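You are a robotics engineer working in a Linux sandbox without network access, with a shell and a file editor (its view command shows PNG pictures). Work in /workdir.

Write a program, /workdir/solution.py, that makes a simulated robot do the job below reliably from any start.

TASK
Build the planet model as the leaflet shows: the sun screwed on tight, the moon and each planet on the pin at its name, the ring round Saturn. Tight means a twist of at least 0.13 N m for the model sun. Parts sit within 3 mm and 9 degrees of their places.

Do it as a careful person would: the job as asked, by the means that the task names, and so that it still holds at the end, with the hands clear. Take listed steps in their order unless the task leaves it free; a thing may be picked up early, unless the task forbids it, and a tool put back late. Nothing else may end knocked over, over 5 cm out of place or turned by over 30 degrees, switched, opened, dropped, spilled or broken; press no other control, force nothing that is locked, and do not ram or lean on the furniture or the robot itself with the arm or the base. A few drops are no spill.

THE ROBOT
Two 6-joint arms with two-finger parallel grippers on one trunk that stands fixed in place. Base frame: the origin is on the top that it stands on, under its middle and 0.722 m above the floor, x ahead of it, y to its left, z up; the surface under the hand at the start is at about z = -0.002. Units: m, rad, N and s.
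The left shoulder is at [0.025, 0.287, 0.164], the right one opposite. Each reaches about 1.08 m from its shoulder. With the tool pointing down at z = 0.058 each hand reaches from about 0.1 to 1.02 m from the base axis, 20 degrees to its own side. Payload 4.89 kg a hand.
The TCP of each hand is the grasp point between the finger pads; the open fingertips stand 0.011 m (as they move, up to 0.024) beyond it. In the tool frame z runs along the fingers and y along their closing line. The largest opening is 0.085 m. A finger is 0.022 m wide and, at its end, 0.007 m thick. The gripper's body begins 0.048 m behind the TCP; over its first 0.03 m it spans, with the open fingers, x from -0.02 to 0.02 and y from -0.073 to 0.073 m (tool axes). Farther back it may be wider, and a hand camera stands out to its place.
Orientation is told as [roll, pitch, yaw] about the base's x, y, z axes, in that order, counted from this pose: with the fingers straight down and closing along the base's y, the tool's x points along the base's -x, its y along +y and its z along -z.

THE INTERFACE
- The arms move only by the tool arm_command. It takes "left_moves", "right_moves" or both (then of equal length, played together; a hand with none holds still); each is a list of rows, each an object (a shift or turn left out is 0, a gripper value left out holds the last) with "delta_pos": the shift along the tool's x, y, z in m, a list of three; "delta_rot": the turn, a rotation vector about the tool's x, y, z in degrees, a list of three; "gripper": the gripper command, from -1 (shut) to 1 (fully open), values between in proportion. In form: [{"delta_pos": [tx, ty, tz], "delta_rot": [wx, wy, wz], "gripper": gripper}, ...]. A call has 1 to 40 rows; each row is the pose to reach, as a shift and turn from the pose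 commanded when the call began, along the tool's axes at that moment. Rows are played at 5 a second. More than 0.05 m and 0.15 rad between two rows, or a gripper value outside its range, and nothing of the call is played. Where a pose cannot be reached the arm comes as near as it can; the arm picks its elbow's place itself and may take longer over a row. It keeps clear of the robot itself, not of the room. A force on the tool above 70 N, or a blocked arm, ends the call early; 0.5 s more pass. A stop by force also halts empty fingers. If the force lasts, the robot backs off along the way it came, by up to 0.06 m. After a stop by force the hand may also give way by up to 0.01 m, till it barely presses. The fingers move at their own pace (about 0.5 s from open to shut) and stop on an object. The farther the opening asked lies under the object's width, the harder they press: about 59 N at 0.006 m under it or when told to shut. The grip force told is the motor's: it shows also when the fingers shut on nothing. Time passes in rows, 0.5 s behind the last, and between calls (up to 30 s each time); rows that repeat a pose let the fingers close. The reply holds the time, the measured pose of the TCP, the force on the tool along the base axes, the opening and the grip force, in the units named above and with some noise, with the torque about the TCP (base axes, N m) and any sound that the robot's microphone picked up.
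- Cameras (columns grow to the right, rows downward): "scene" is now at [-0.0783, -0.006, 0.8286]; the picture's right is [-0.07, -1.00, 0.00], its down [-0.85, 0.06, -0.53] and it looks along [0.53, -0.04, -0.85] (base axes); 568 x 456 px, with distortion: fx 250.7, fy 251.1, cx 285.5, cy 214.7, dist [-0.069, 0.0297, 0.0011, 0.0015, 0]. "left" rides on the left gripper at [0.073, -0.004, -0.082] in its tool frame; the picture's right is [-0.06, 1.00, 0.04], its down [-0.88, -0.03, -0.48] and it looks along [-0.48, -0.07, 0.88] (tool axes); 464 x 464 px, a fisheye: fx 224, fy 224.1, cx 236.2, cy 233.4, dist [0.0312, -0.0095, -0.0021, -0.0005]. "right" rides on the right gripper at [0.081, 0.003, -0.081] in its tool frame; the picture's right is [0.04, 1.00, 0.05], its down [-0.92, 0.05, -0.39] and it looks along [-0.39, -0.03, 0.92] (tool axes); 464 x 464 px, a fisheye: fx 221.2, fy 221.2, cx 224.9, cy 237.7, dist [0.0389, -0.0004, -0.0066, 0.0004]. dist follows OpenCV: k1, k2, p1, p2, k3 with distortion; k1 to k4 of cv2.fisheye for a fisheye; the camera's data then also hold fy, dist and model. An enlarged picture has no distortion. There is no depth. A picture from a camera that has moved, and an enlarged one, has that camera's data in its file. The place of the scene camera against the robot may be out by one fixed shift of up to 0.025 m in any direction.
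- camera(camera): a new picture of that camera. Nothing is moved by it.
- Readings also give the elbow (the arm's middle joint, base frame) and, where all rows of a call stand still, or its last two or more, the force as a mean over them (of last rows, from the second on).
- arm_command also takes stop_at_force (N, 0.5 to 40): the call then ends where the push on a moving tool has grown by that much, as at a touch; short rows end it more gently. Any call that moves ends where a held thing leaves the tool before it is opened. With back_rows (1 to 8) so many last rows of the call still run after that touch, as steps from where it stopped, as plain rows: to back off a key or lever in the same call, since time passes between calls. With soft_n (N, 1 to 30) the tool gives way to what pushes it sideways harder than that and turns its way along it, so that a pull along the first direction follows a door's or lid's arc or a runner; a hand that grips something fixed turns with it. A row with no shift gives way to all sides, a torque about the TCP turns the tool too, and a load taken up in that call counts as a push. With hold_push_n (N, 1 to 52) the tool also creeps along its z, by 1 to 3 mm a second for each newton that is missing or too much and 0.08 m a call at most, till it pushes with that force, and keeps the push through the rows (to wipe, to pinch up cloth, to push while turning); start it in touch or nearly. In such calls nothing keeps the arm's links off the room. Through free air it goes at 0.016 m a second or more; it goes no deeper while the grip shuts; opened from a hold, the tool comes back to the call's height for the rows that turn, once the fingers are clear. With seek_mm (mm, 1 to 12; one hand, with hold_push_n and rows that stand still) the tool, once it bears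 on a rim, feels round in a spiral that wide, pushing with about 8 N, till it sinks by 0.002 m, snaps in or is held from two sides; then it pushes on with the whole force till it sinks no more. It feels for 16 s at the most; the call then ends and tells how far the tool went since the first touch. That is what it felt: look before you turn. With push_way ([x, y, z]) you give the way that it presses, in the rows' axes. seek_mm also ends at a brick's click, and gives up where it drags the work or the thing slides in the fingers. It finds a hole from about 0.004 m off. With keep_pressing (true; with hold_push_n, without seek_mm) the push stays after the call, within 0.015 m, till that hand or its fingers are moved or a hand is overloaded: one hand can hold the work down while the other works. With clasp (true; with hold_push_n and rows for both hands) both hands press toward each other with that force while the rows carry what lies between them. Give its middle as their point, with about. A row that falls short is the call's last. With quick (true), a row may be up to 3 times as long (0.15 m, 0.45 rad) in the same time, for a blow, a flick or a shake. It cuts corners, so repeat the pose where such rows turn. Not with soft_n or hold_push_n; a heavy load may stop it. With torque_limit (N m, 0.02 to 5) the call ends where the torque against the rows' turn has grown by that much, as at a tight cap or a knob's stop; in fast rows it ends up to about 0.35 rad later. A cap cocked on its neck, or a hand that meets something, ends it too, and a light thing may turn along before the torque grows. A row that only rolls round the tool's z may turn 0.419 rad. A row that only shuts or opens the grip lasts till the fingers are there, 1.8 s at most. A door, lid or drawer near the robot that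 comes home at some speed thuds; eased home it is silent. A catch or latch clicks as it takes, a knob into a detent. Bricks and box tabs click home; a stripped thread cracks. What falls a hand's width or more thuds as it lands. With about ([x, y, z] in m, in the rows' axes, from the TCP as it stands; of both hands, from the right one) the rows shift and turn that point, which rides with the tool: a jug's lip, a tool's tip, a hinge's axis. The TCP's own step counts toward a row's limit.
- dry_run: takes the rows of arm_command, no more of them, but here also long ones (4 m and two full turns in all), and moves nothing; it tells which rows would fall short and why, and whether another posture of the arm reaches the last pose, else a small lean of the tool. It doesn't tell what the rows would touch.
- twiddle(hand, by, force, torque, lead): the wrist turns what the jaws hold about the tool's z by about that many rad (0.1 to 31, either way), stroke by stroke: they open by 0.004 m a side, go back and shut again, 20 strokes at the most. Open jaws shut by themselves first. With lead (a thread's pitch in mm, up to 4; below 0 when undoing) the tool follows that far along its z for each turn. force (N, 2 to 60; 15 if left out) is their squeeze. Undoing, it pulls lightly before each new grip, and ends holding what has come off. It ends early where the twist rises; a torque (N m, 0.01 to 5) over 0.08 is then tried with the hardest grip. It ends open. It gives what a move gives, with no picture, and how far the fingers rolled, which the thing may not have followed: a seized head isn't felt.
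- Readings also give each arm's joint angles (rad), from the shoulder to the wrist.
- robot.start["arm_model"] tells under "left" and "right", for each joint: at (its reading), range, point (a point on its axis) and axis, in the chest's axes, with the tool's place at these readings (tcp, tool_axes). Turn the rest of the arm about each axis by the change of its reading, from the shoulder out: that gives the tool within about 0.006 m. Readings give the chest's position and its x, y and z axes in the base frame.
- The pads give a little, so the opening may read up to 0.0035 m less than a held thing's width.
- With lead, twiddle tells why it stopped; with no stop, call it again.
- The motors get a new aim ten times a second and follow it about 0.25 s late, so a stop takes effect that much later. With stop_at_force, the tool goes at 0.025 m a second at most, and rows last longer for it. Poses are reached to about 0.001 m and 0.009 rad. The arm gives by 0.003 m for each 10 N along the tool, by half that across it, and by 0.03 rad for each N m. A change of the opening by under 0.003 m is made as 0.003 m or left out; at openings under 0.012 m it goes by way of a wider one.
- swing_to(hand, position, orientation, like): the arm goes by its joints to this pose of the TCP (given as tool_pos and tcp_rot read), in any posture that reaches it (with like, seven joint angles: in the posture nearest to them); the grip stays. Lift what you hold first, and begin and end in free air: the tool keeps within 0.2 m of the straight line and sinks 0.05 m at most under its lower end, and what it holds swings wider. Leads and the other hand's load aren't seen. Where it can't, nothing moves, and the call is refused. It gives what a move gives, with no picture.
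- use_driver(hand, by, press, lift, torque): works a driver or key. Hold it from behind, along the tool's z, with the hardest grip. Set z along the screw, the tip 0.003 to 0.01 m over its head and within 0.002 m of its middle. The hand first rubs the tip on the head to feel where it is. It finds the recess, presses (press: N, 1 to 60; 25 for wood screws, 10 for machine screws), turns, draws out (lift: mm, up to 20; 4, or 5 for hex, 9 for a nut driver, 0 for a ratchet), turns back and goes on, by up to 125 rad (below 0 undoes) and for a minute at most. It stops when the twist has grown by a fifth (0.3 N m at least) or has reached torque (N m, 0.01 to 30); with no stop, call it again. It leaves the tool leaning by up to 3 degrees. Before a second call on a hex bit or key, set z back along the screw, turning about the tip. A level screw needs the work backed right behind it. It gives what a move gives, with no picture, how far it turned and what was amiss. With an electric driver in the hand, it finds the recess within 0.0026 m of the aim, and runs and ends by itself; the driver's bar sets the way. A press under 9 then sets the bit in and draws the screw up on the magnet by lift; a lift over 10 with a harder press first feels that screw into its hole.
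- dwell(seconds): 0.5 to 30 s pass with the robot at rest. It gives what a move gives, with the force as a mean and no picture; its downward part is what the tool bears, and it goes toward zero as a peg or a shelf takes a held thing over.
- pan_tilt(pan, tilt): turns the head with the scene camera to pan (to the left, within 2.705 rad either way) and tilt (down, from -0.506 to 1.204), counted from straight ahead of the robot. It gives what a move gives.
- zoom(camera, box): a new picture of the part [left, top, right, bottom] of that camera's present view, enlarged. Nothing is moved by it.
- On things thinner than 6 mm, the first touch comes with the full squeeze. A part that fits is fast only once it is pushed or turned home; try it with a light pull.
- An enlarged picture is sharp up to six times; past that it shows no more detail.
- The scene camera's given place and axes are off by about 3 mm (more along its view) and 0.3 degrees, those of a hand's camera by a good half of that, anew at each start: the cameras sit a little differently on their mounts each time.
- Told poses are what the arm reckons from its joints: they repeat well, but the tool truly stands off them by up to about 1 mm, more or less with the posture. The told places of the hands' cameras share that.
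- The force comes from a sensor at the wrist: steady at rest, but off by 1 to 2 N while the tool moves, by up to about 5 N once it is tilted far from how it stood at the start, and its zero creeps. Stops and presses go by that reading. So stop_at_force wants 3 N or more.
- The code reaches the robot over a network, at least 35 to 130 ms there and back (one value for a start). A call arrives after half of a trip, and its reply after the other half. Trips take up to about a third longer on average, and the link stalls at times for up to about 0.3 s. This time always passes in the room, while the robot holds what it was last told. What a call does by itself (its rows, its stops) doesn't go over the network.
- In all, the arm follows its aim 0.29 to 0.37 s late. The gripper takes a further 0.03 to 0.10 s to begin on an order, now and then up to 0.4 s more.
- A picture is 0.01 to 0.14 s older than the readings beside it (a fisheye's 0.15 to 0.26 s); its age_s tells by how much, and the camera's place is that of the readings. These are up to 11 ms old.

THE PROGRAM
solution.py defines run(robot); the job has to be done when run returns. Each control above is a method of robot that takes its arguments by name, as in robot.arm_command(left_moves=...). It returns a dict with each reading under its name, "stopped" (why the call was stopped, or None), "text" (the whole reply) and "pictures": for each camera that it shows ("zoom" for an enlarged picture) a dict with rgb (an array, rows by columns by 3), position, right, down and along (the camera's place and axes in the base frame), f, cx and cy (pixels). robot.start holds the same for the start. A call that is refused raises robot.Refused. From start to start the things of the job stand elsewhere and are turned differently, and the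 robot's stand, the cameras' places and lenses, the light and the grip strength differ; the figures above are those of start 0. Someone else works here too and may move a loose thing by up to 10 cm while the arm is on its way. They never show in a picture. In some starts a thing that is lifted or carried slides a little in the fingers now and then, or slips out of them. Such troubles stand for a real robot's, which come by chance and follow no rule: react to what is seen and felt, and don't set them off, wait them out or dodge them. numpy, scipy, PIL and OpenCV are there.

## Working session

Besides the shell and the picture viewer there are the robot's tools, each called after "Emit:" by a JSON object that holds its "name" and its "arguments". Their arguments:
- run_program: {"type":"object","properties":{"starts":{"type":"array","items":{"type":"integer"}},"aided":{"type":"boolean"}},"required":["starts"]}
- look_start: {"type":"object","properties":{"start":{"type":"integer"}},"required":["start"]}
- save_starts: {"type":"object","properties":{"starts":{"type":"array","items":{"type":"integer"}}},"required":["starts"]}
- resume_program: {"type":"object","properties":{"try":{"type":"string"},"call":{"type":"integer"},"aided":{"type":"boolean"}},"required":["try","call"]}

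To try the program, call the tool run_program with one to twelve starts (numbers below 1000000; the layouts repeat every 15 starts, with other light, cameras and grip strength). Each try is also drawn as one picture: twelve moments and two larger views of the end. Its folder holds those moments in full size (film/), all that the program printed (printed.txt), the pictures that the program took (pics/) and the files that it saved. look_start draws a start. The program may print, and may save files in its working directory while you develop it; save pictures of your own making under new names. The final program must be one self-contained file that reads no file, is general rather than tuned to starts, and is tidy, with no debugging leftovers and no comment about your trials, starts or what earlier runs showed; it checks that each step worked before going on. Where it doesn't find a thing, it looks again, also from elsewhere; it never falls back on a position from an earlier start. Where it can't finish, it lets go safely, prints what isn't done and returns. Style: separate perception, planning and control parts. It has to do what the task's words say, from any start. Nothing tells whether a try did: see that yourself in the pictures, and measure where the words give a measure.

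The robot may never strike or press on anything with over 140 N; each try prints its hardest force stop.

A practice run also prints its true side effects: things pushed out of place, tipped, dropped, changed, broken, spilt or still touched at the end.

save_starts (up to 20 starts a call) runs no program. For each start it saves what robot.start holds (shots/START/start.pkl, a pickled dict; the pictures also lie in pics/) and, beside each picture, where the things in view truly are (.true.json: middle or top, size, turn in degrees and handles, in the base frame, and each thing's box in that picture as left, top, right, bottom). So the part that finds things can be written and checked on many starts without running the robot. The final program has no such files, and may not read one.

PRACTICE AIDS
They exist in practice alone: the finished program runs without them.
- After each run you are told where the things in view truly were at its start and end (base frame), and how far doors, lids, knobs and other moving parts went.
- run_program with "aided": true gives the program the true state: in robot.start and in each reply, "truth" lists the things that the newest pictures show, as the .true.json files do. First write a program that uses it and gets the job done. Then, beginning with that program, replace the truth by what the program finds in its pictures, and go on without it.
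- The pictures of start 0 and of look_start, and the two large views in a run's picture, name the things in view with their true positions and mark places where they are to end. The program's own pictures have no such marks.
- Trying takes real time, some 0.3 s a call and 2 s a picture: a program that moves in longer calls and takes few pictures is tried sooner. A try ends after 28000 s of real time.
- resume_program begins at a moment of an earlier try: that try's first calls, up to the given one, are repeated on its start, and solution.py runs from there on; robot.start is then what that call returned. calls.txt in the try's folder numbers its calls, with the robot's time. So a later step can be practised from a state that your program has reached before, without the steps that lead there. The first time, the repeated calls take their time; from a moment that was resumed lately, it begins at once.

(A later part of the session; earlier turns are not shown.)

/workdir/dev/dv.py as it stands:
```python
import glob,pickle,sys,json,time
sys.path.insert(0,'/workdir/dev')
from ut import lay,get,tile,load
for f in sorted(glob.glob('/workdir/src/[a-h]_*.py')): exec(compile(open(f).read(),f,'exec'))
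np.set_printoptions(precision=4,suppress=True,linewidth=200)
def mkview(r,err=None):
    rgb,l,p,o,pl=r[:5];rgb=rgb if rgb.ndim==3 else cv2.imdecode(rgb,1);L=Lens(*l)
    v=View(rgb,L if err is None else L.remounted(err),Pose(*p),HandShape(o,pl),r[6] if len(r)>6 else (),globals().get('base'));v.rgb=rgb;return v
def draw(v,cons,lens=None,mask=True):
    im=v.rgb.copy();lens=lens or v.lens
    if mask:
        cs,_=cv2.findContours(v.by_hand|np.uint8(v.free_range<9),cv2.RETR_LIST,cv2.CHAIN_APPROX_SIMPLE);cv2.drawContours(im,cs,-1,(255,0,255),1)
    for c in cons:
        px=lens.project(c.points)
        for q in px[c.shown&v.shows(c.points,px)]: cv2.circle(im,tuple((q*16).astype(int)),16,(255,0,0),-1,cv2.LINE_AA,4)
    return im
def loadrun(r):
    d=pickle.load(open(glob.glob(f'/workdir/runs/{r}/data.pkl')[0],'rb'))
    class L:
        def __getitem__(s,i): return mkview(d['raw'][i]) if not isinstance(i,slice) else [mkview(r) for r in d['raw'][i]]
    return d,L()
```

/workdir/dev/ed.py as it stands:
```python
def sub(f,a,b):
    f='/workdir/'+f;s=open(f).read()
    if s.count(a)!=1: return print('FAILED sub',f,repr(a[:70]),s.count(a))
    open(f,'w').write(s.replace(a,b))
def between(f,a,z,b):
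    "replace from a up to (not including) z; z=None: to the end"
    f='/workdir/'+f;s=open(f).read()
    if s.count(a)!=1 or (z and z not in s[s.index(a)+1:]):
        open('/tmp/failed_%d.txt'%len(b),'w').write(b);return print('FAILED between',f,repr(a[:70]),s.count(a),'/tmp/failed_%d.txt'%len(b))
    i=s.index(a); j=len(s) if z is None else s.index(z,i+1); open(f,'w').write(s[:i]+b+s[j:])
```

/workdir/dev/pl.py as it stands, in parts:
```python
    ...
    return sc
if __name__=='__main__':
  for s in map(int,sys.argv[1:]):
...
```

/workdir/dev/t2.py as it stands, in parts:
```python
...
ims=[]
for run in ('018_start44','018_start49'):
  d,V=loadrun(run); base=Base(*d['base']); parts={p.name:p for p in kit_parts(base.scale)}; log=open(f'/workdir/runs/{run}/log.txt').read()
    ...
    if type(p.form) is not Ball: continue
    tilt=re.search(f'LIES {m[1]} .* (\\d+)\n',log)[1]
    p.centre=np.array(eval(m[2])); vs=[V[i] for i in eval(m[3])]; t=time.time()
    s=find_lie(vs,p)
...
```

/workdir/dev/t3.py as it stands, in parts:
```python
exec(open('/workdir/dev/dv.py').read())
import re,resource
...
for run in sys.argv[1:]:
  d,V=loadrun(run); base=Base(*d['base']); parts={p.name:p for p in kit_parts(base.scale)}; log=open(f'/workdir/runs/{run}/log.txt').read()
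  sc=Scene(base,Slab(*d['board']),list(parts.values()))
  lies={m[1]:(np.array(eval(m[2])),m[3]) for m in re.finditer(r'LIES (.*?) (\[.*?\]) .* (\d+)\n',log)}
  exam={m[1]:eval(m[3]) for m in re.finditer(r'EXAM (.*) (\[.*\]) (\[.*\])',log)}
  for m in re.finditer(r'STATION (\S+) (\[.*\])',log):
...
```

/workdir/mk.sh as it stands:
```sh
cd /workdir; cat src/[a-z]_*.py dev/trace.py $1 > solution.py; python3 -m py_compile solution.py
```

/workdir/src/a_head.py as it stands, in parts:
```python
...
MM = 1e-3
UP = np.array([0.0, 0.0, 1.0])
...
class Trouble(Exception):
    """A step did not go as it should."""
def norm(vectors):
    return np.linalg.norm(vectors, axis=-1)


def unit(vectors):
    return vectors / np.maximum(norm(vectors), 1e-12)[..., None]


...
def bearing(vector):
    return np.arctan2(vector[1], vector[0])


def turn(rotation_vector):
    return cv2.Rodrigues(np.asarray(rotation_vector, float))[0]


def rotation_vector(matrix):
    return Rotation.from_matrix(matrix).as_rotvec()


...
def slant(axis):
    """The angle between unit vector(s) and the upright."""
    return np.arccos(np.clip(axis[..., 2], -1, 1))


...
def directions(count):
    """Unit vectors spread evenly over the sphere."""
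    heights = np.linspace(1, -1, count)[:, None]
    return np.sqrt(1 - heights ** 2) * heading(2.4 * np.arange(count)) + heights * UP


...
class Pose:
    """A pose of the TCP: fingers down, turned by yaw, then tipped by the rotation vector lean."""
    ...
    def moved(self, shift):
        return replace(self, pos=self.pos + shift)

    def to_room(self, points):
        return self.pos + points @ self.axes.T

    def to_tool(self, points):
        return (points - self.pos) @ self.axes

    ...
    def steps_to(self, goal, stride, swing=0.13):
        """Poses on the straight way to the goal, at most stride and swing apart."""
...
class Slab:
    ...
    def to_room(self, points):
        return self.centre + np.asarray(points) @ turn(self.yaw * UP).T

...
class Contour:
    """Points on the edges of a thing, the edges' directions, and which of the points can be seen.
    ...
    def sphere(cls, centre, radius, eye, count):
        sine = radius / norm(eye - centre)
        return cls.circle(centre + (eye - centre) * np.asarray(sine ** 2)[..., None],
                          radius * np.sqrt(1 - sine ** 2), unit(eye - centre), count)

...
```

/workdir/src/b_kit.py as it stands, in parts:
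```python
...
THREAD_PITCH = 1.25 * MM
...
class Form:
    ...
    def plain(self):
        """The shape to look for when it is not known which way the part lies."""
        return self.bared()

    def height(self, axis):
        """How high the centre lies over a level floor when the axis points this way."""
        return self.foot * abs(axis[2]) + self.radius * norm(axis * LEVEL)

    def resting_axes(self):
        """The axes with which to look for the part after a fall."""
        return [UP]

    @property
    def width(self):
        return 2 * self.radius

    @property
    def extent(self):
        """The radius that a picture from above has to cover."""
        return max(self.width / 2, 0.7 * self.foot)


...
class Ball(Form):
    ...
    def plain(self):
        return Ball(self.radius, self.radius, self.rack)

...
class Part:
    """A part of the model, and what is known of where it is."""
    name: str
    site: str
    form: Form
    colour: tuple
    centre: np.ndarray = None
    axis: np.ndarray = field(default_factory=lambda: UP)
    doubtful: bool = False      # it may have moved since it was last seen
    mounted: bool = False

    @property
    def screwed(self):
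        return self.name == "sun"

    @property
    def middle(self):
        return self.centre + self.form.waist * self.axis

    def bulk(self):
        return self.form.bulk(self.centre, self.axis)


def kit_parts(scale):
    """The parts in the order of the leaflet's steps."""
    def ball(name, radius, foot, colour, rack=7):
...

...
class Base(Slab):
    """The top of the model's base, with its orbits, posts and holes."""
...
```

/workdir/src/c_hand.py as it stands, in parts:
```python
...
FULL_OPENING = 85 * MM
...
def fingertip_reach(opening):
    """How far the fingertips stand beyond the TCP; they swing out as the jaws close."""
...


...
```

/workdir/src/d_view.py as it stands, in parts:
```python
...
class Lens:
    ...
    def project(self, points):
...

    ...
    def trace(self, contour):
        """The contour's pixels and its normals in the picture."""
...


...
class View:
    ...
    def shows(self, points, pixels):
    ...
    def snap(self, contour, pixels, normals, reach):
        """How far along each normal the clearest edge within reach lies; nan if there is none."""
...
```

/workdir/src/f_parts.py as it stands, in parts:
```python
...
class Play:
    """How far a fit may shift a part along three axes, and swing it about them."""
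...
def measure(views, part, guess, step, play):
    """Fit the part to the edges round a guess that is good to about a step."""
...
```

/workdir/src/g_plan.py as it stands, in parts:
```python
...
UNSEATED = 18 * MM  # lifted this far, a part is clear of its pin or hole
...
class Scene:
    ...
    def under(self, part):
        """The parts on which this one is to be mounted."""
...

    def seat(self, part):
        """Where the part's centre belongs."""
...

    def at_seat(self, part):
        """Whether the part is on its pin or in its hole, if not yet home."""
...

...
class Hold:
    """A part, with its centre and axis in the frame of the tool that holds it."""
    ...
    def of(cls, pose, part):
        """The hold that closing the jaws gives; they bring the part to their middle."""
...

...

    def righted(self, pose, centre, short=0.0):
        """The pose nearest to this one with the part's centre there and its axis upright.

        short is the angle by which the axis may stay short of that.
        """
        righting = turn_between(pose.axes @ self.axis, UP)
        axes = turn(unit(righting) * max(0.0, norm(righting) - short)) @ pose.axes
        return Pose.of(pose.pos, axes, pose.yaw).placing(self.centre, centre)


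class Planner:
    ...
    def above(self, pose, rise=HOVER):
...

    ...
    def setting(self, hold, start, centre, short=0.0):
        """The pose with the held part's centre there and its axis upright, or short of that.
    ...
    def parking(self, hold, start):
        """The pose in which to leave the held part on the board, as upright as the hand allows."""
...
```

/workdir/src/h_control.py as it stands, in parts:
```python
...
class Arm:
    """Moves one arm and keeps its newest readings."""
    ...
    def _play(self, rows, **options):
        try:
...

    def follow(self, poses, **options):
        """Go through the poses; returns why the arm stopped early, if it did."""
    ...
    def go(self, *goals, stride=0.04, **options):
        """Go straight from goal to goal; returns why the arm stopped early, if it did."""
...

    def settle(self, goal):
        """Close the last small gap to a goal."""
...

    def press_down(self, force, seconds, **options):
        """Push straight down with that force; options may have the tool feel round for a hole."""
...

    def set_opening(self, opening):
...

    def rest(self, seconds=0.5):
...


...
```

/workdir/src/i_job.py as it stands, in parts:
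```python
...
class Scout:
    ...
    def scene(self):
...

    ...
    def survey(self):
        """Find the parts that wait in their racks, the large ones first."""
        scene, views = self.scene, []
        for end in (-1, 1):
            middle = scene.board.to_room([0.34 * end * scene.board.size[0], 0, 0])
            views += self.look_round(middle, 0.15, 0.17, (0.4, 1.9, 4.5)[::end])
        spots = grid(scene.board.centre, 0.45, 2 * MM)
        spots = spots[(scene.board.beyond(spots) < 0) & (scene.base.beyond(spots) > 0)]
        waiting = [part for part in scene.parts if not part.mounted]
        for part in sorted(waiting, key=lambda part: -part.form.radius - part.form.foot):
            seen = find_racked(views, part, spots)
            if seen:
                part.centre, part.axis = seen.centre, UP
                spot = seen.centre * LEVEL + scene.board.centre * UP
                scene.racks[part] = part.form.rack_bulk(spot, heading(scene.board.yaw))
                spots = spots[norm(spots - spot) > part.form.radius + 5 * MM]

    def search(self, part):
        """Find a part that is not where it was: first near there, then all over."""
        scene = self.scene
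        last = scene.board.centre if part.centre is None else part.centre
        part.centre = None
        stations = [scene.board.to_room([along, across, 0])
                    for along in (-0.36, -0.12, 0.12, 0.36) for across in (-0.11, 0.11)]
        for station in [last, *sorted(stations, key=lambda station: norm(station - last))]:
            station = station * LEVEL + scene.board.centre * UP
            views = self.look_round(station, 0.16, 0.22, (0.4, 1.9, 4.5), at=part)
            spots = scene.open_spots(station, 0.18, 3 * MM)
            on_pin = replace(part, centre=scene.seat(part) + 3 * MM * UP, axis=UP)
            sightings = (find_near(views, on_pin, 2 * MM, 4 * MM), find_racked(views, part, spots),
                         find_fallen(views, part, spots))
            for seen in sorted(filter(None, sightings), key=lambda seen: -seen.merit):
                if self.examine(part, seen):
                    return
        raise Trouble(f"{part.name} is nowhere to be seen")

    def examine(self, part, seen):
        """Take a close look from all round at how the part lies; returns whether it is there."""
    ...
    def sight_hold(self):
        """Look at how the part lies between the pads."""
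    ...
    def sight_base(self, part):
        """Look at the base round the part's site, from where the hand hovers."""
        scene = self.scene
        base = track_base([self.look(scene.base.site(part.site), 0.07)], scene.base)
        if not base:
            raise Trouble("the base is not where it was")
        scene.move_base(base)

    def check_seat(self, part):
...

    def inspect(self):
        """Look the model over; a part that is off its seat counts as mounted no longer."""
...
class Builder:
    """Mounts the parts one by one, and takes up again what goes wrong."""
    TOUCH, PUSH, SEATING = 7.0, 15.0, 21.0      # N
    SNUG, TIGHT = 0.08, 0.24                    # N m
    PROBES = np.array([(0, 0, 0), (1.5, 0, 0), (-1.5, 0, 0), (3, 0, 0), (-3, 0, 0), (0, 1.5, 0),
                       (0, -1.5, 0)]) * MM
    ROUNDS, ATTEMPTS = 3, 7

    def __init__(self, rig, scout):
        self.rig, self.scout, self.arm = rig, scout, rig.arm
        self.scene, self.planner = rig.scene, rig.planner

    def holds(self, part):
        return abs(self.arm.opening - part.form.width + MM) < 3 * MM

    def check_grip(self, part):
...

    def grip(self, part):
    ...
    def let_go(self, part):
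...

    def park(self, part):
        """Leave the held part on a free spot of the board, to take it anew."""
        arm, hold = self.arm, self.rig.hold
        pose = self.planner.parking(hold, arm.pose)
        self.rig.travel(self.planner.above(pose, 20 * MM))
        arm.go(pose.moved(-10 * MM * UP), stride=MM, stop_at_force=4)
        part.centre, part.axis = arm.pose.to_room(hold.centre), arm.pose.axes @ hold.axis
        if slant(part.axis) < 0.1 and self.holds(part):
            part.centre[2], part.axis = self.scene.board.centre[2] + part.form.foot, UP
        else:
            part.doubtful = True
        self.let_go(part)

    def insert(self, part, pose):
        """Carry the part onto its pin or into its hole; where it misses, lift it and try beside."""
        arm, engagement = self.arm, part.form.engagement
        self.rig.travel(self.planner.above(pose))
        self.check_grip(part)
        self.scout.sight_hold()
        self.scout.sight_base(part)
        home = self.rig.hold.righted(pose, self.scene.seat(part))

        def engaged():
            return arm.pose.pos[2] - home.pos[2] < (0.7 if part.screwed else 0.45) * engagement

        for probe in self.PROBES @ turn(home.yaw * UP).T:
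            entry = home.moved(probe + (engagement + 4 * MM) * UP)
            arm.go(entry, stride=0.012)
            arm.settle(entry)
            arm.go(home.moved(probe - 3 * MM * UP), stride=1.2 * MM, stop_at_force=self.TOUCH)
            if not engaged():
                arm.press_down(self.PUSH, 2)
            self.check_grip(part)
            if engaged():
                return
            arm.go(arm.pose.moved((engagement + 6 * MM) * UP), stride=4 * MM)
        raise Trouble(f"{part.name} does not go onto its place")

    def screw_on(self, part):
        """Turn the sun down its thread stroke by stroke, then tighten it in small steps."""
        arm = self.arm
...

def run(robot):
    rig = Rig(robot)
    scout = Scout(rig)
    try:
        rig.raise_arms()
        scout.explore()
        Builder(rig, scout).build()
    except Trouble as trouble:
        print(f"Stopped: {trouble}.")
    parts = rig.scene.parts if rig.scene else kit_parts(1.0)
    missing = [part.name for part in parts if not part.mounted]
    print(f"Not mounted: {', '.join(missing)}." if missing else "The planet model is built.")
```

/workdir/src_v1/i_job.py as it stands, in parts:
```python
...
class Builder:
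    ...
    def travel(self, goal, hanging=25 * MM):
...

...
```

```bash
cd /workdir && grep -h PARKED runs/020_*/log.txt
```

```text
PARKED sun [([0.668, -0.173, 0.024], 80)] [([0.68, -0.17, 0.024], 70)] [([0.68, -0.17, 0.024], 70)]
PARKED -> True 71.0 [([0.68, -0.17, 0.024], 70)]
PARKED Mercury [([0.59, -0.085, 0.008], 55)] [([0.588, -0.087, 0.007], 56)] [([0.588, -0.087, 0.007], 56)]
PARKED -> True 0.0 [([0.588, -0.087, 0.007], 56)]
PARKED moon [([0.616, -0.113, 0.007], 35)] [([0.617, -0.118, 0.005], 0)] [([0.617, -0.118, 0.005], 0)]
PARKED -> True 0.0 [([0.617, -0.118, 0.005], 0)]
PARKED Jupiter [([0.455, 0.065, 0.022], 55)] [([0.45, 0.057, 0.021], 35)] [([0.45, 0.057, 0.021], 35)]
PARKED -> True 0.0 [([0.45, 0.057, 0.021], 35)]
PARKED Uranus [([0.561, -0.055, 0.014], 80)] [([0.563, -0.073, 0.013], 152)] [([0.563, -0.073, 0.013], 152)]
PARKED -> True 152.0 [([0.563, -0.073, 0.013], 152)]
PARKED Neptune [([0.481, 0.035, 0.013], 35)] [([0.48, 0.036, 0.012], 40)] [([0.48, 0.036, 0.012], 40)]
PARKED -> True 0.0 [([0.48, 0.036, 0.012], 40)]
PARKED sun [([0.62, -0.101, 0.03], 81)] [([0.619, -0.096, 0.03], 70)] [([0.619, -0.096, 0.03], 70)]
PARKED -> True 71.0 [([0.619, -0.096, 0.03], 70)]
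PARKED Mercury [([0.531, -0.019, 0.014], 35)] [([0.53, 0.003, 0.012], 180)] [([0.53, 0.003, 0.012], 180)]
PARKED -> True 179.0 [([0.53, 0.003, 0.012], 180)]
PARKED Venus [([0.442, 0.06, 0.015], 45)] [([0.441, 0.06, 0.015], 45)] [([0.441, 0.06, 0.015], 45)]
PARKED -> True 0.0 [([0.441, 0.06, 0.015], 45)]
PARKED Earth [([0.352, 0.142, 0.017], 55)] [([0.352, 0.144, 0.017], 61)] [([0.352, 0.144, 0.017], 61)]
PARKED -> True 0.0 [([0.352, 0.144, 0.017], 61)]
PARKED Jupiter [([0.382, 0.114, 0.027], 35)] [([0.386, 0.115, 0.026], 35)] [([0.386, 0.115, 0.026], 35)]
PARKED -> True 0.0 [([0.386, 0.115, 0.026], 35)]
PARKED Uranus [([0.501, 0.007, 0.019], 55)] [([0.504, 0.006, 0.018], 40)] [([0.504, 0.006, 0.018], 40)]
PARKED -> True 0.0 [([0.504, 0.006, 0.018], 40)]
PARKED Neptune [([0.413, 0.087, 0.018], 65)] [([0.414, 0.091, 0.018], 59)] [([0.414, 0.091, 0.018], 59)]
PARKED -> True 0.0 [([0.414, 0.091, 0.018], 59)]
```

```bash
cd /workdir && cat > dev/t4.py <<'E'
exec(open('/workdir/dev/dv.py').read())
import re
def find_dent(views, ball, disc):
    radius = ball.form.radius
    axes = directions(6000)[:2000]
    gain = np.zeros(len(axes))
    for view in views:
        centre = measure([view], ball, ball, MM, Play((MM,) * 3, (0,) * 3)).centre
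        outline = Contour.sphere(centre, radius, view.lens.pos, int(2 * np.pi * radius / (0.5 * MM)))
        pixels, _ = view.lens.trace(outline)
        outward = unit(outline.points - centre)
        nudged = view.lens.project(outline.points + MM * outward) - pixels
        seen = view.snap(outline, pixels, unit(nudged), 2.5 * MM) * MM / norm(nudged)
        seen[~view.shows(outline.points, pixels)] = np.nan
        seen -= np.nanmedian(seen)
        dent = radius * (np.cos(np.minimum(np.arccos(-axes @ outward.T) - np.arcsin(disc / radius), 0)) - 1)
        f = lambda x: np.exp(-(x / (S * MM)) ** 2)
        gain += np.nansum(f(seen - dent) - f(seen), 1)
    return axes[gain.argmax()], gain.max()
def cases():
  global base
  for run in ('020_start44','020_start49'):
    d,V=loadrun(run); base=Base(*d['base']); parts={p.name:p for p in kit_parts(base.scale)}; log=open(f'/workdir/runs/{run}/log.txt').read()
    for m in re.finditer(r'find_lie \((.*?)\) (\w+) -> Seen\((\[.*?\]).*?PARKED -> .*?\], (\d+)',log,re.S):
        p=parts[m[2]]; p.centre=np.array(eval(m[3]))*MM; yield p,[V[int(i[1:])] for i in m[1].split(',')],m[4]
  for run in ('018_start44','018_start49'):
    d,V=loadrun(run); base=Base(*d['base']); parts={p.name:p for p in kit_parts(base.scale)}; log=open(f'/workdir/runs/{run}/log.txt').read()
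    for m in re.finditer(r'EXAM (.*) (\[.*\]) (\[.*\])',log):
        p=parts[m[1]]; tilt=re.search(f'LIES {m[1]} .* (\\d+)\n',log)[1]
        if type(p.form) is not Ball or int(tilt)>70: continue
        p.centre=np.array(eval(m[2])); vs=[V[i] for i in eval(m[3])]; p.centre=measure(vs,p,p,2*MM,Play((3*MM,)*3,(0,)*3)).centre; yield p,vs,tilt
if __name__=='__main__':
  for p,vs,tilt in cases():
    print(p.name,tilt,end=': ')
    for S in (0.15,0.25):
        a,g=find_dent(vs,replace(p,form=p.form.plain()),9*MM if p.screwed else 5.1*MM); print(np.degrees([slant(a),bearing(a)]).round(),round(g,1),end='   ')
    print()
E
python3 dev/t4.py
```

```text
sun 70: [ 68. -54.] 18.5   [ 68. -54.] 14.1   
Mercury 56: [ 57. -49.] 7.7   [ 59. -51.] 8.8   
moon 0: [  4. 158.] 0.0   [  4. 158.] 0.0   
Jupiter 35: [ 41. 100.] 13.2   [ 41. 100.] 8.2   
Uranus 152: [69. 42.] 2.3   [69. 42.] 1.1   
Neptune 40: [29. 86.] 6.1   [ 40. 149.] 5.6   
sun 70: [27. 71.] 2.2   [  70. -101.] 3.4   
Mercury 180: [ 26. -95.] 1.9   [ 26. -95.] 0.8   
Venus 45: [  41. -135.] 2.6   [  41. -135.] 1.0   
Earth 61: [45. 89.] 4.4   [47. 92.] 5.7   
Jupiter 35: [41. 80.] 7.3   [43. 90.] 8.0   
Uranus 40: [ 37. 159.] 6.9   [ 39. 162.] 8.0   
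Neptune 59: [49. 70.] 6.9   [49. 70.] 3.7   
sun 34: [ 64. -83.] 17.1   [ 64. -83.] 18.5   
Mercury 67: [67. 96.] 1.8   [67. 96.] 0.7   
Earth 0: [63. 26.] 5.9   [63. 26.] 5.5   
Jupiter 0: [  70. -145.] 0.5   [ 61. 138.] 1.0   
Uranus 40: [  63. -171.] 1.9   [  63. -171.] 0.8   
Neptune 0: [61. 73.] 2.3   [61. 73.] 1.3   
sun 0: [65. 70.] 3.6   [65. 70.] 1.7   
Mercury 0: [65. -8.] 4.0   [68. -6.] 2.4   
Venus 24: [57. 96.] 1.1   [58. 91.] 0.4   
Jupiter 0: [  63. -159.] 1.2   [61. 33.] 1.2   
```

```bash
cd /workdir && cat > /tmp/e.py <<'E'
exec(open('/workdir/dev/ed.py').read())
sub('src/b_kit.py','''    mounted: bool = False
''','''    tumbled: bool = False       # it has lain loose, and its hole has not been seen since
    mounted: bool = False
''')
between('src/g_plan.py','    @property\n    def centred','    def righted','')
sub('src/i_job.py','''                if self.examine(part, seen):
                    return
''','''                if self.examine(part, seen):
                    part.doubtful = False
                    part.tumbled = type(part.form) is Ball and slant(part.axis) == 0
                    return
''')
sub('src/i_job.py','''        if seen:
            part.centre, part.axis = seen.centre, seen.axis
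            self.rig.hold = Hold.of(view.pose, part)
''','''        if seen:
            part.centre, part.axis = seen.centre, seen.axis
            self.rig.hold = Hold.of(view.pose, part)
        if norm(self.rig.hold.centre - hold.centre) > 4 * MM:
            raise Trouble(f"{part.name} has slid far in the fingers")
''')
sub('src/i_job.py','''        if not base:
            raise Trouble("the base is not where it was")''','''        if not base:
            self.inspect()
            raise Trouble("the base was not seen where it had been")''')
between('src/i_job.py','    def park(','def run(robot):','''    def park(self, part):
        """Leave the held part on a free spot of the board, to take it anew."""
        arm, hold = self.arm, self.rig.hold
        pose = self.planner.parking(hold, arm.pose)
        self.rig.travel(self.planner.above(pose, 20 * MM))
        arm.go(pose.moved(-10 * MM * UP), stride=MM, stop_at_force=4)
        arm.go(arm.pose.moved(MM * UP))
        part.centre, part.axis = arm.pose.to_room(hold.centre), arm.pose.axes @ hold.axis
        if slant(part.axis) < 0.1 and self.holds(part):
            part.centre[2], part.axis = self.scene.board.centre[2] + part.form.foot, UP
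        else:
            part.doubtful = True
        self.let_go(part)

    def insert(self, part, pose):
        """Carry the part onto its pin or into its hole; where it misses, lift it and try beside."""
        arm, engagement = self.arm, part.form.engagement
        self.rig.travel(self.planner.above(pose))
        self.check_grip(part)
        self.scout.sight_hold()
        self.scout.sight_base(part)
        home = self.rig.hold.righted(pose, self.scene.seat(part))

        def engaged():
            return arm.pose.pos[2] - home.pos[2] < (0.7 if part.screwed else 0.45) * engagement

        for probe in self.PROBES[:3 if part.tumbled else None] @ turn(home.yaw * UP).T:
            entry = home.moved(probe + (engagement + 4 * MM) * UP)
            arm.go(entry, stride=0.012)
            arm.settle(entry)
            self.check_grip(part)
            arm.go(home.moved(probe - 3 * MM * UP), stride=1.2 * MM, stop_at_force=self.TOUCH)
            if not engaged():
                arm.press_down(self.PUSH, 2)
            self.check_grip(part)
            if engaged():
                return
            arm.go(arm.pose.moved((engagement + 6 * MM) * UP), stride=4 * MM)
        raise Trouble(f"{part.name} does not go onto its place")

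    def screw_on(self, part):
        """Turn the sun down its thread stroke by stroke, then tighten it in small steps."""
        arm = self.arm
        over = self.scene.seat(part) + (fingertip_reach(part.form.width) - 8 * MM) * UP
        wound = Pose(over, bearing(self.rig.reach.outward(over)) + 2.5)
        for _ in range(9):
            arm.set_opening(part.form.width + self.planner.JAW_GAP)
            arm.go(Pose(over, arm.pose.yaw), wound)
            arm.settle(wound)
            arm.rest()
            slack = arm.twist
            arm.set_opening(0)
            self.check_grip(part)
            arm.press_down(5, 1)
            lead = THREAD_PITCH * self.STROKE / (2 * np.pi)
            unwound = replace(arm.pose.moved(-lead * UP), yaw=wound.yaw - self.STROKE)
            snug = arm.follow(arm.pose.steps_to(unwound, 1, 0.11), torque_limit=self.SNUG)
            if snug and self.tighten(slack):
                return
        raise Trouble("the sun does not get tight")

    def tighten(self, slack):
        """Turn on in small steps; returns whether the twist has got far enough above the slack."""
        arm = self.arm
        for step in range(70):
            arm.follow([replace(arm.pose, yaw=arm.pose.yaw - 0.015)] * 3)
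            if arm.twist - slack > self.TIGHT:
                return True
            if step > 3 and arm.twist - slack < 0.03:
                break
        return False

    def advance(self, part):
        """Mount the part, or else bring it to where it can be taken better."""
        arm = self.arm
        if part.centre is None or part.doubtful:
            self.scout.search(part)
        self.grip(part)
        if not self.scene.at_seat(part):
            arm.go(self.planner.above(arm.pose, UNSEATED), stride=4 * MM)
            self.check_grip(part)
            pose = self.planner.setting(self.rig.hold, arm.pose, self.scene.seat(part))
            if pose is None:
                self.park(part)
                return
            self.insert(part, pose)
        self.rig.hold = None
        part.centre, part.axis = self.scene.seat(part), UP
        if part.screwed:
            self.screw_on(part)
        else:
            arm.press_down(self.SEATING, 2)
        self.let_go(part)
        self.scout.check_seat(part)
        part.mounted = True

    def free_hand(self, part):
        """Set down what is still held; a tumbled ball is left tipped, so as to show its hole."""
        arm, hold = self.arm, self.rig.hold
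        arm.rest()
        if hold and arm.opening > 2.5 * MM:
            if part.tumbled:
                self.rig.hold = replace(hold, axis=turn((0, -0.95, 0)) @ hold.axis)
            try:
                arm.go(self.planner.above(arm.pose, UNSEATED), stride=5 * MM)
                return self.park(part)
            except Trouble:
                arm.go(arm.pose.moved(-arm.pose.pos * UP), stride=4 * MM, stop_at_force=4)
        if hold:
            part.centre = arm.pose.to_room(hold.centre)
        return self.let_go(part)

    def mount(self, part):
        for _ in range(self.ATTEMPTS):
            if part.mounted or not all(other.mounted for other in self.scene.under(part)):
                return
            try:
                self.advance(part)
            except Trouble as trouble:
                print(f"Trouble: {trouble}.")
                if part.centre is None:
                    return
                part.doubtful = True
                self.free_hand(part)
                self.arm.set_opening(FULL_OPENING)
                self.scout.inspect()

    def build(self):
        for _ in range(self.ROUNDS):
            for part in self.scene.parts:
                self.mount(part)
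            self.arm.set_opening(FULL_OPENING)
            self.scout.inspect()
            if all(part.mounted for part in self.scene.parts):
                return


''')
sub('src/i_job.py','''    PROBES =''','''    STROKE = 4.2                                # rad
    PROBES =''')
sub('src/i_job.py','ROUNDS, ATTEMPTS = 3, 7','ROUNDS, ATTEMPTS = 2, 9')
E
python3 /tmp/e.py; n=$(grep -n "> screw_on" runs/019_start33/log.txt | head -1 | cut -d: -f1); sed -n "$n,+42p" runs/019_start33/log.txt | cut -c1-170 | grep -v -E "TRUTH" | sed 's/ *#/#/; s/arm_c//'
```

```text
  > screw_on sun
#71 167.9  5 hold=5 [522.2, -158.4, 77.9] F [-0.5, -0.2, 3.5] w 50.4 T -0.01
#72 171.1  8 torq=0.08 [521.2, -158.0, 77.9] F [-2.2, -1.0, 3.7] w 50.4 T 0.03
#73 172.7  1 [521.2, -158.1, 77.8] F [0.2, 0.0, 0.7] w 63.2 T 0.01
#74 179.7  31 [523.3, -158.6, 76.0] F [-0.2, -0.1, 1.0] w 63.2 T -0.01
#75 180.7 dwell [523.3, -158.6, 76.0] F [0.1, 0.2, 0.7] w 63.2 T 0.0
#76 182.8  1 [522.8, -159.1, 76.4] F [-3.4, 0.1, 0.9] w 50.4 T -0.02
       HELD model sun [-2.0, -0.6, 8.4] 0
#77 196.6  39 torq=0.08 [522.3, -157.5, 76.0] F [1.3, -1.6, 0.5] w 50.4 T 0.02
#78 197.8  1 [523.1, -157.9, 74.8] F [0.5, 0.0, 0.6] w 63.2 T 0.0
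#79 204.8  31 [521.8, -158.2, 75.0] F [0.1, -0.4, 0.1] w 63.2 T 0.0
#80 205.9 dwell [521.9, -158.2, 74.9] F [-0.2, -0.5, 0.6] w 63.2 T 0.0
#81 207.8  1 [521.2, -158.7, 75.6] F [-3.0, -0.3, 0.8] w 50.0 T 0.02
       HELD model sun [-0.7, 0.1, 8.6] 0
#82 216.4  39 torq=0.08 [521.9, -158.2, 74.9] F [-2.7, -0.3, 0.7] w 50.0 T 0.03
#83 217.6  1 [522.7, -158.0, 74.9] F [-0.1, 0.3, 0.8] w 63.2 T 0.0
#84 224.4  30 [522.6, -158.5, 74.5] F [0.2, -0.3, 0.2] w 63.2 T 0.02
#85 225.5 dwell [522.6, -158.5, 74.5] F [0.0, -0.1, 0.2] w 63.2 T 0.02
#86 227.4  1 [522.1, -158.9, 75.2] F [-0.2, -0.1, 0.6] w 50.0 T 0.01
       HELD model sun [-0.9, -0.1, 9.2] 0
#87 236.0  39 torq=0.08 [522.8, -157.8, 74.2] F [-0.4, -0.3, 3.3] w 50.0 T 0.01
#88 237.2  1 [522.6, -157.7, 73.8] F [0.0, -0.5, 0.7] w 63.2 T 0.01
#89 243.9  30 [522.4, -158.5, 73.2] F [0.0, -0.3, 0.7] w 63.2 T 0.01
#90 245.0 dwell [522.4, -158.5, 73.2] F [-0.2, -0.1, 0.4] w 63.2 T 0.01
#91 246.9  1 [522.2, -158.6, 73.9] F [-0.5, -0.1, 0.5] w 50.0 T -0.01
       HELD model sun [-0.4, -0.9, 7.9] 0
#92 255.4  39 torq=0.08 [522.5, -158.0, 73.1] F [1.2, 0.2, 0.3] w 50.0 T -0.06 stopped in row 39 (left hand): the torque grew by the amount asked; the commanded 
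#93 256.6  1 [522.5, -158.0, 73.1] F [0.8, -0.2, 0.7] w 63.2 T 0.0
#94 263.2  29 [522.0, -158.1, 72.8] F [-0.2, -0.1, 0.4] w 63.2 T 0.0
#95 264.3 dwell [521.9, -158.0, 72.6] F [0.0, -0.5, 0.4] w 63.2 T 0.01
#96 266.2  1 [522.1, -158.3, 73.6] F [0.2, 0.0, 0.7] w 50.8 T 0.05
       HELD model sun [-0.3, 0.0, 8.6] 0
#97 267.6  3 [522.1, -158.3, 73.6] F [-0.1, -0.1, 3.5] w 50.8 T 0.1
#98 269.0  3 [522.1, -158.3, 73.6] F [0.1, -0.3, 1.1] w 50.8 T 0.1
#99 270.3  3 [522.1, -158.3, 73.6] F [-0.3, -0.5, 3.1] w 50.8 T 0.11
#100 271.7  3 [522.1, -158.3, 73.6] F [0.6, -0.5, 1.0] w 50.8 T 0.14
```

```bash
cd /workdir && cat > /tmp/e.py <<'E'
exec(open('/workdir/dev/ed.py').read())
sub('src/i_job.py','''        for _ in range(9):
            arm.set_opening(part''','''        snug = False
        for _ in range(10):
            arm.set_opening(part''')
sub('src/i_job.py','''            arm.press_down(5, 1)
''','''            if snug and self.tighten(slack):
                return
            arm.press_down(5, 1)
''')
sub('src/i_job.py','''torque_limit=self.SNUG)
            if snug and self.tighten(slack):
                return
''','''torque_limit=self.SNUG)
''')
E
python3 /tmp/e.py; cat > dev/x_fault.py <<'E'


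def experiment(st, robot):
    rng = np.random.default_rng(int(robot.start['left_tool_pos'][0] * 1e5) + 1)
    names = [p.name for p in kit_parts(1)]
    todo = list(rng.choice(names, 3, replace=False))
    follow = Arm.follow; insert = Builder.insert; armed = []
    def ins(self, part, pose):
        if part.name in todo: todo.remove(part.name); armed.append(part)
        return insert(self, part, pose)
    def fol(self, poses, **o):
        if not armed: return follow(self, poses, **o)
        part = armed.pop(); poses = poses[:40]; start = self.pose; k = rng.integers(0, len(poses) - 2)
        rows = [{"delta_pos": start.to_tool(p.pos).tolist(), "delta_rot": np.degrees(rotation_vector(start.axes.T @ p.axes)).tolist()} for p in poses]
        rows[k]['gripper'] = 2 * (part.form.width + 0.008) / FULL_OPENING - 1; rows[k + 2]['gripper'] = -1
        print('FAULT', part.name); st['P']('FAULT', part.name, k, len(poses))
        return self._play(rows)
    Builder.insert = ins; Arm.follow = fol
E
cat > dev/sum.sh <<'E'
# condensed log of the troubled parts
for r in "$@"; do echo "== $r"; grep -E "FAULT|SLID|^ {0,2}TROUBLE|find_lie|find_fallen|parking|> search|thud" runs/$r/log.txt | grep -v "SLID model saturn.* [23][0-9]\.[0-9]\] 0 ->" | sed -E 's/\(v[v0-9,]*\)//; s/^ *//; s/#([0-9]+) .*(heard.*)/#\1 \2/; s/Hold\(//; s/Pose\([^)]*\) ->/->/' | cut -c1-150; done
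E
sh mk.sh dev/x_fault.py
```

```text
(no output)
```

Emit:
{"name": "run_program", "arguments": {"starts": [44,49,31,42], "aided": true}}

```text
start 44: the program ran to its end; ended at 2379 s after 1123 calls; force stops 0; side effects: none; picture: runs/021_start44/film.png
truly, at the start (base frame, m): model mercury middle [0.629, -0.222, 0.014], turned 8.0 degrees; model venus middle [0.272, 0.178, 0.017], turned -116.0 degrees; model earth middle [0.617, -0.303, 0.018], turned -110.0 degrees; model moon middle [0.232, 0.129, 0.012], turned -40.0 degrees; model mars middle [0.703, -0.305, 0.015], turned -47.0 degrees; long rod middle [0.534, -0.326, 0.042], turned -72.0 degrees; model jupiter middle [0.314, 0.132, 0.027], turned 132.0 degrees; long rod middle [0.238, 0.006, 0.042], turned -166.0 degrees; model saturn middle [0.664, -0.261, 0.023], turned 172.0 degrees; planet ring middle [0.29, 0.064, 0.008], turned 134.0 degrees; short rod middle [0.206, 0.042, 0.029], turned 33.0 degrees; model uranus middle [0.582, -0.264, 0.02], turned 178.0 degrees; short rod middle [0.566, -0.362, 0.029], turned -176.0 degrees; model neptune middle [0.352, 0.088, 0.019], turned -71.0 degrees; model sun middle [0.635, -0.351, 0.023], turned 165.0 degrees; leaflet middle [0.23, -0.314, 0.123], turned 124.0 degrees
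truly, at the end (base frame, m): model mercury middle [0.51, -0.147, 0.044], turned 8.0 degrees; model venus middle [0.429, -0.191, 0.047], turned -132.0 degrees; model earth middle [0.465, -0.118, 0.048], turned -98.0 degrees; model moon middle [0.473, -0.073, 0.042], turned -72.0 degrees; model mars middle [0.395, -0.149, 0.045], turned -47.0 degrees; long rod middle [0.351, -0.098, 0.044], turned -72.0 degrees; model jupiter middle [0.082, 0.318, 0.012], turned 130.0 degrees; long rod middle [0.431, -0.065, 0.044], turned -166.0 degrees; model saturn middle [0.351, -0.098, 0.093], turned 173.0 degrees; planet ring middle [0.35, -0.098, 0.093], turned -144.0 degrees; short rod middle [0.319, -0.04, 0.031], turned 33.0 degrees; model uranus middle [0.391, -0.013, 0.064], turned 133.0 degrees; short rod middle [0.391, -0.013, 0.031], turned -172.0 degrees; model neptune middle [0.319, -0.04, 0.064], turned -101.0 degrees; model sun middle [0.509, -0.211, 0.06], turned -163.0 degrees; planet model base middle [0.43, -0.123, 0.022], turned 132.0 degrees
FAULT sun
Trouble: sun is not between the fingers.
Trouble: sun is nowhere to be seen.
Trouble: the hand met something on its way to Earth.
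Trouble: the hand met something on its way to Earth.
FAULT moon
Trouble: moon is not between the fingers.
FAULT Jupiter
Trouble: Jupiter is not between the fingers.
Trouble: Jupiter is nowhere to be seen.
Trouble: Uranus is not where it was.
Trouble: the ring is not where it was.
Trouble: Jupiter is nowhere to be seen.
Not mounted: Jupiter.

start 49: the program ran to its end; ended at 1168 s after 612 calls; force stops 0; side effects: none; picture: runs/021_start49/film.png
truly, at the start (base frame, m): model mercury middle [0.153, 0.155, 0.019], turned 113.0 degrees; model venus middle [0.588, -0.228, 0.022], turned -21.0 degrees; model earth middle [0.278, 0.129, 0.023], turned -158.0 degrees; model moon middle [0.589, -0.146, 0.018], turned 32.0 degrees; model mars middle [0.673, -0.219, 0.021], turned 168.0 degrees; long rod middle [0.508, -0.26, 0.048], turned -61.0 degrees; model jupiter middle [0.234, 0.167, 0.032], turned 139.0 degrees; long rod middle [0.544, -0.292, 0.048], turned -132.0 degrees; model saturn middle [0.629, -0.181, 0.028], turned 139.0 degrees; planet ring middle [0.218, 0.098, 0.014], turned 126.0 degrees; short rod middle [0.138, 0.065, 0.035], turned -149.0 degrees; model uranus middle [0.187, 0.209, 0.025], turned 160.0 degrees; short rod middle [0.174, 0.034, 0.035], turned 15.0 degrees; model neptune middle [0.548, -0.193, 0.025], turned 178.0 degrees; model sun middle [0.629, -0.318, 0.029], turned -95.0 degrees; planet model base middle [0.379, -0.07, 0.027], turned 139.0 degrees
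truly, at the end (base frame, m): model mercury middle [0.462, -0.085, 0.049], turned 117.0 degrees; model venus middle [0.387, -0.139, 0.052], turned -21.0 degrees; model earth middle [0.413, -0.062, 0.053], turned 157.0 degrees; model moon middle [0.417, -0.016, 0.047], turned 24.0 degrees; model mars middle [0.348, -0.1, 0.051], turned 170.0 degrees; long rod middle [0.297, -0.056, 0.049], turned -60.0 degrees; model jupiter middle [0.372, -0.013, 0.103], turned 140.0 degrees; long rod middle [0.373, -0.013, 0.05], turned -133.0 degrees; model saturn middle [0.298, -0.056, 0.099], turned 142.0 degrees; planet ring middle [0.297, -0.056, 0.098], turned 127.0 degrees; short rod middle [0.259, -0.002, 0.036], turned -117.0 degrees; model uranus middle [0.328, 0.033, 0.069], turned 159.0 degrees; short rod middle [0.328, 0.033, 0.036], turned 25.0 degrees; model neptune middle [0.259, -0.002, 0.069], turned 178.0 degrees; model sun middle [0.468, -0.149, 0.066], turned 97.0 degrees; planet model base middle [0.38, -0.07, 0.027], turned 138.0 degrees
FAULT the rod of Uranus
Trouble: the rod of Uranus is not between the fingers.
FAULT Saturn
Trouble: Saturn is not between the fingers.
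FAULT Uranus
Trouble: Uranus is not between the fingers.
The planet model is built.

start 31: the program ran to its end; ended at 2901 s after 1350 calls; force stops 0; side effects: none; picture: runs/021_start31/film.png
truly, at the start (base frame, m): model mercury middle [0.23, 0.123, 0.014], turned 36.0 degrees; model venus middle [0.629, -0.311, 0.017], turned 70.0 degrees; model earth middle [0.354, 0.083, 0.018], turned 11.0 degrees; model moon middle [0.64, -0.228, 0.013], turned 151.0 degrees; model mars middle [0.716, -0.311, 0.016], turned -155.0 degrees; long rod middle [0.206, 0.034, 0.043], turned 139.0 degrees; model jupiter middle [0.314, 0.126, 0.028], turned 136.0 degrees; long rod middle [0.239, -0.002, 0.043], turned 108.0 degrees; model saturn middle [0.676, -0.268, 0.024], turned -99.0 degrees; planet ring middle [0.29, 0.058, 0.009], turned -61.0 degrees; short rod middle [0.545, -0.335, 0.03], turned 112.0 degrees; model uranus middle [0.593, -0.271, 0.02], turned -33.0 degrees; short rod middle [0.578, -0.371, 0.03], turned -91.0 degrees; model neptune middle [0.271, 0.173, 0.02], turned 41.0 degrees; model sun middle [0.661, -0.381, 0.024], turned 56.0 degrees; leaflet middle [0.291, -0.387, 0.123], turned 133.0 degrees
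truly, at the end (base frame, m): model mercury middle [0.519, -0.155, 0.045], turned 28.0 degrees; model venus middle [0.53, -0.036, 0.011], turned 79.0 degrees; model earth middle [0.472, -0.126, 0.049], turned -34.0 degrees; model moon middle [0.481, -0.08, 0.043], turned 166.0 degrees; model mars middle [0.402, -0.159, 0.046], turned -154.0 degrees; long rod middle [0.356, -0.108, 0.045], turned 144.0 degrees; model jupiter middle [0.438, -0.073, 0.099], turned 137.0 degrees; long rod middle [0.437, -0.073, 0.045], turned 98.0 degrees; model saturn middle [0.356, -0.108, 0.095], turned -99.0 degrees; planet ring middle [0.356, -0.109, 0.095], turned -61.0 degrees; short rod middle [0.396, -0.021, 0.032], turned 112.0 degrees; model uranus middle [0.395, -0.021, 0.066], turned -18.0 degrees; short rod middle [0.323, -0.049, 0.032], turned -91.0 degrees; model neptune middle [0.323, -0.049, 0.065], turned 42.0 degrees; model sun middle [0.518, -0.22, 0.062], turned -121.0 degrees; planet model base middle [0.437, -0.131, 0.022], turned 133.0 degrees
FAULT Venus
Trouble: Venus is not between the fingers.
Trouble: Venus does not go onto its place.
Trouble: Venus does not go onto its place.
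Trouble: the hand met something on its way to Venus.
FAULT the rod of Jupiter
Trouble: the rod of Jupiter is not between the fingers.
FAULT the rod of Saturn
Trouble: the rod of Saturn is not between the fingers.
Trouble: Venus does not go onto its place.
Trouble: Venus does not go onto its place.
Trouble: Venus does not go onto its place.
Not mounted: Venus.

start 42: the program ran to its end; ended at 2165 s after 1084 calls; force stops 0; side effects: none; picture: runs/021_start42/film.png
truly, at the start (base frame, m): model mercury middle [0.255, 0.111, 0.016], turned 15.0 degrees; model venus middle [0.69, -0.361, 0.019], turned -27.0 degrees; model earth middle [0.299, 0.156, 0.02], turned -119.0 degrees; model moon middle [0.623, -0.272, 0.014], turned -83.0 degrees; model mars middle [0.604, -0.352, 0.017], turned 151.0 degrees; long rod middle [0.222, 0.026, 0.044], turned 36.0 degrees; model jupiter middle [0.337, 0.106, 0.029], turned 127.0 degrees; long rod middle [0.251, -0.013, 0.044], turned -47.0 degrees; model saturn middle [0.655, -0.315, 0.025], turned 127.0 degrees; planet ring middle [0.308, 0.04, 0.01], turned -63.0 degrees; short rod middle [0.519, -0.368, 0.031], turned 108.0 degrees; model uranus middle [0.572, -0.31, 0.022], turned -62.0 degrees; short rod middle [0.548, -0.407, 0.031], turned -167.0 degrees; model neptune middle [0.372, 0.06, 0.021], turned 137.0 degrees; model sun middle [0.605, -0.434, 0.025], turned -17.0 degrees; planet model base middle [0.432, -0.156, 0.023], turned 127.0 degrees
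truly, at the end (base frame, m): model mercury middle [0.51, -0.188, 0.046], turned -9.0 degrees; model venus middle [0.425, -0.225, 0.049], turned -35.0 degrees; model earth middle [0.467, -0.155, 0.05], turned -149.0 degrees; model moon middle [0.48, -0.11, 0.044], turned -75.0 degrees; model mars middle [0.604, -0.352, 0.017], turned 153.0 degrees; long rod middle [0.354, -0.126, 0.046], turned 47.0 degrees; model jupiter middle [0.438, -0.1, 0.1], turned 127.0 degrees; long rod middle [0.438, -0.1, 0.046], turned -55.0 degrees; model saturn middle [0.354, -0.126, 0.095], turned 127.0 degrees; planet ring middle [0.354, -0.125, 0.095], turned -63.0 degrees; short rod middle [0.402, -0.044, 0.033], turned 109.0 degrees; model uranus middle [0.402, -0.044, 0.066], turned -55.0 degrees; short rod middle [0.328, -0.065, 0.033], turned -170.0 degrees; model neptune middle [0.328, -0.065, 0.066], turned 106.0 degrees; model sun middle [0.503, -0.251, 0.062], turned 131.0 degrees; planet model base middle [0.432, -0.157, 0.023], turned 127.0 degrees
FAULT Mars
Trouble: Mars is not between the fingers.
Trouble: a picture was refused: the box must be [left, top, right, bottom].
Trouble: a picture was refused: the box must be [left, top, right, bottom].
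Trouble: a picture was refused: the box must be [left, top, right, bottom].
Trouble: a picture was refused: the box must be [left, top, right, bottom].
Trouble: a picture was refused: the box must be [left, top, right, bottom].
Trouble: a picture was refused: the box must be [left, top, right, bottom].
Trouble: a picture was refused: the box must be [left, top, right, bottom].
Trouble: a picture was refused: the box must be [left, top, right, bottom].
FAULT the rod of Jupiter
Trouble: the rod of Jupiter is not between the fingers.
FAULT the rod of Saturn
Trouble: the rod of Saturn is not between the fingers.
Trouble: a picture was refused: the box must be [left, top, right, bottom].
Trouble: a picture was refused: the box must be [left, top, right, bottom].
Trouble: a picture was refused: the box must be [left, top, right, bottom].
Trouble: a picture was refused: the box must be [left, top, right, bottom].
Trouble: a picture was refused: the box must be [left, top, right, bottom].
Trouble: a picture was refused: the box must be [left, top, right, bottom].
Trouble: a picture was refused: the box must be [left, top, right, bottom].
Trouble: a picture was refused: the box must be [left, top, right, bottom].
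Trouble: a picture was refused: the box must be [left, top, right, bottom].
Not mounted: Mars.
```

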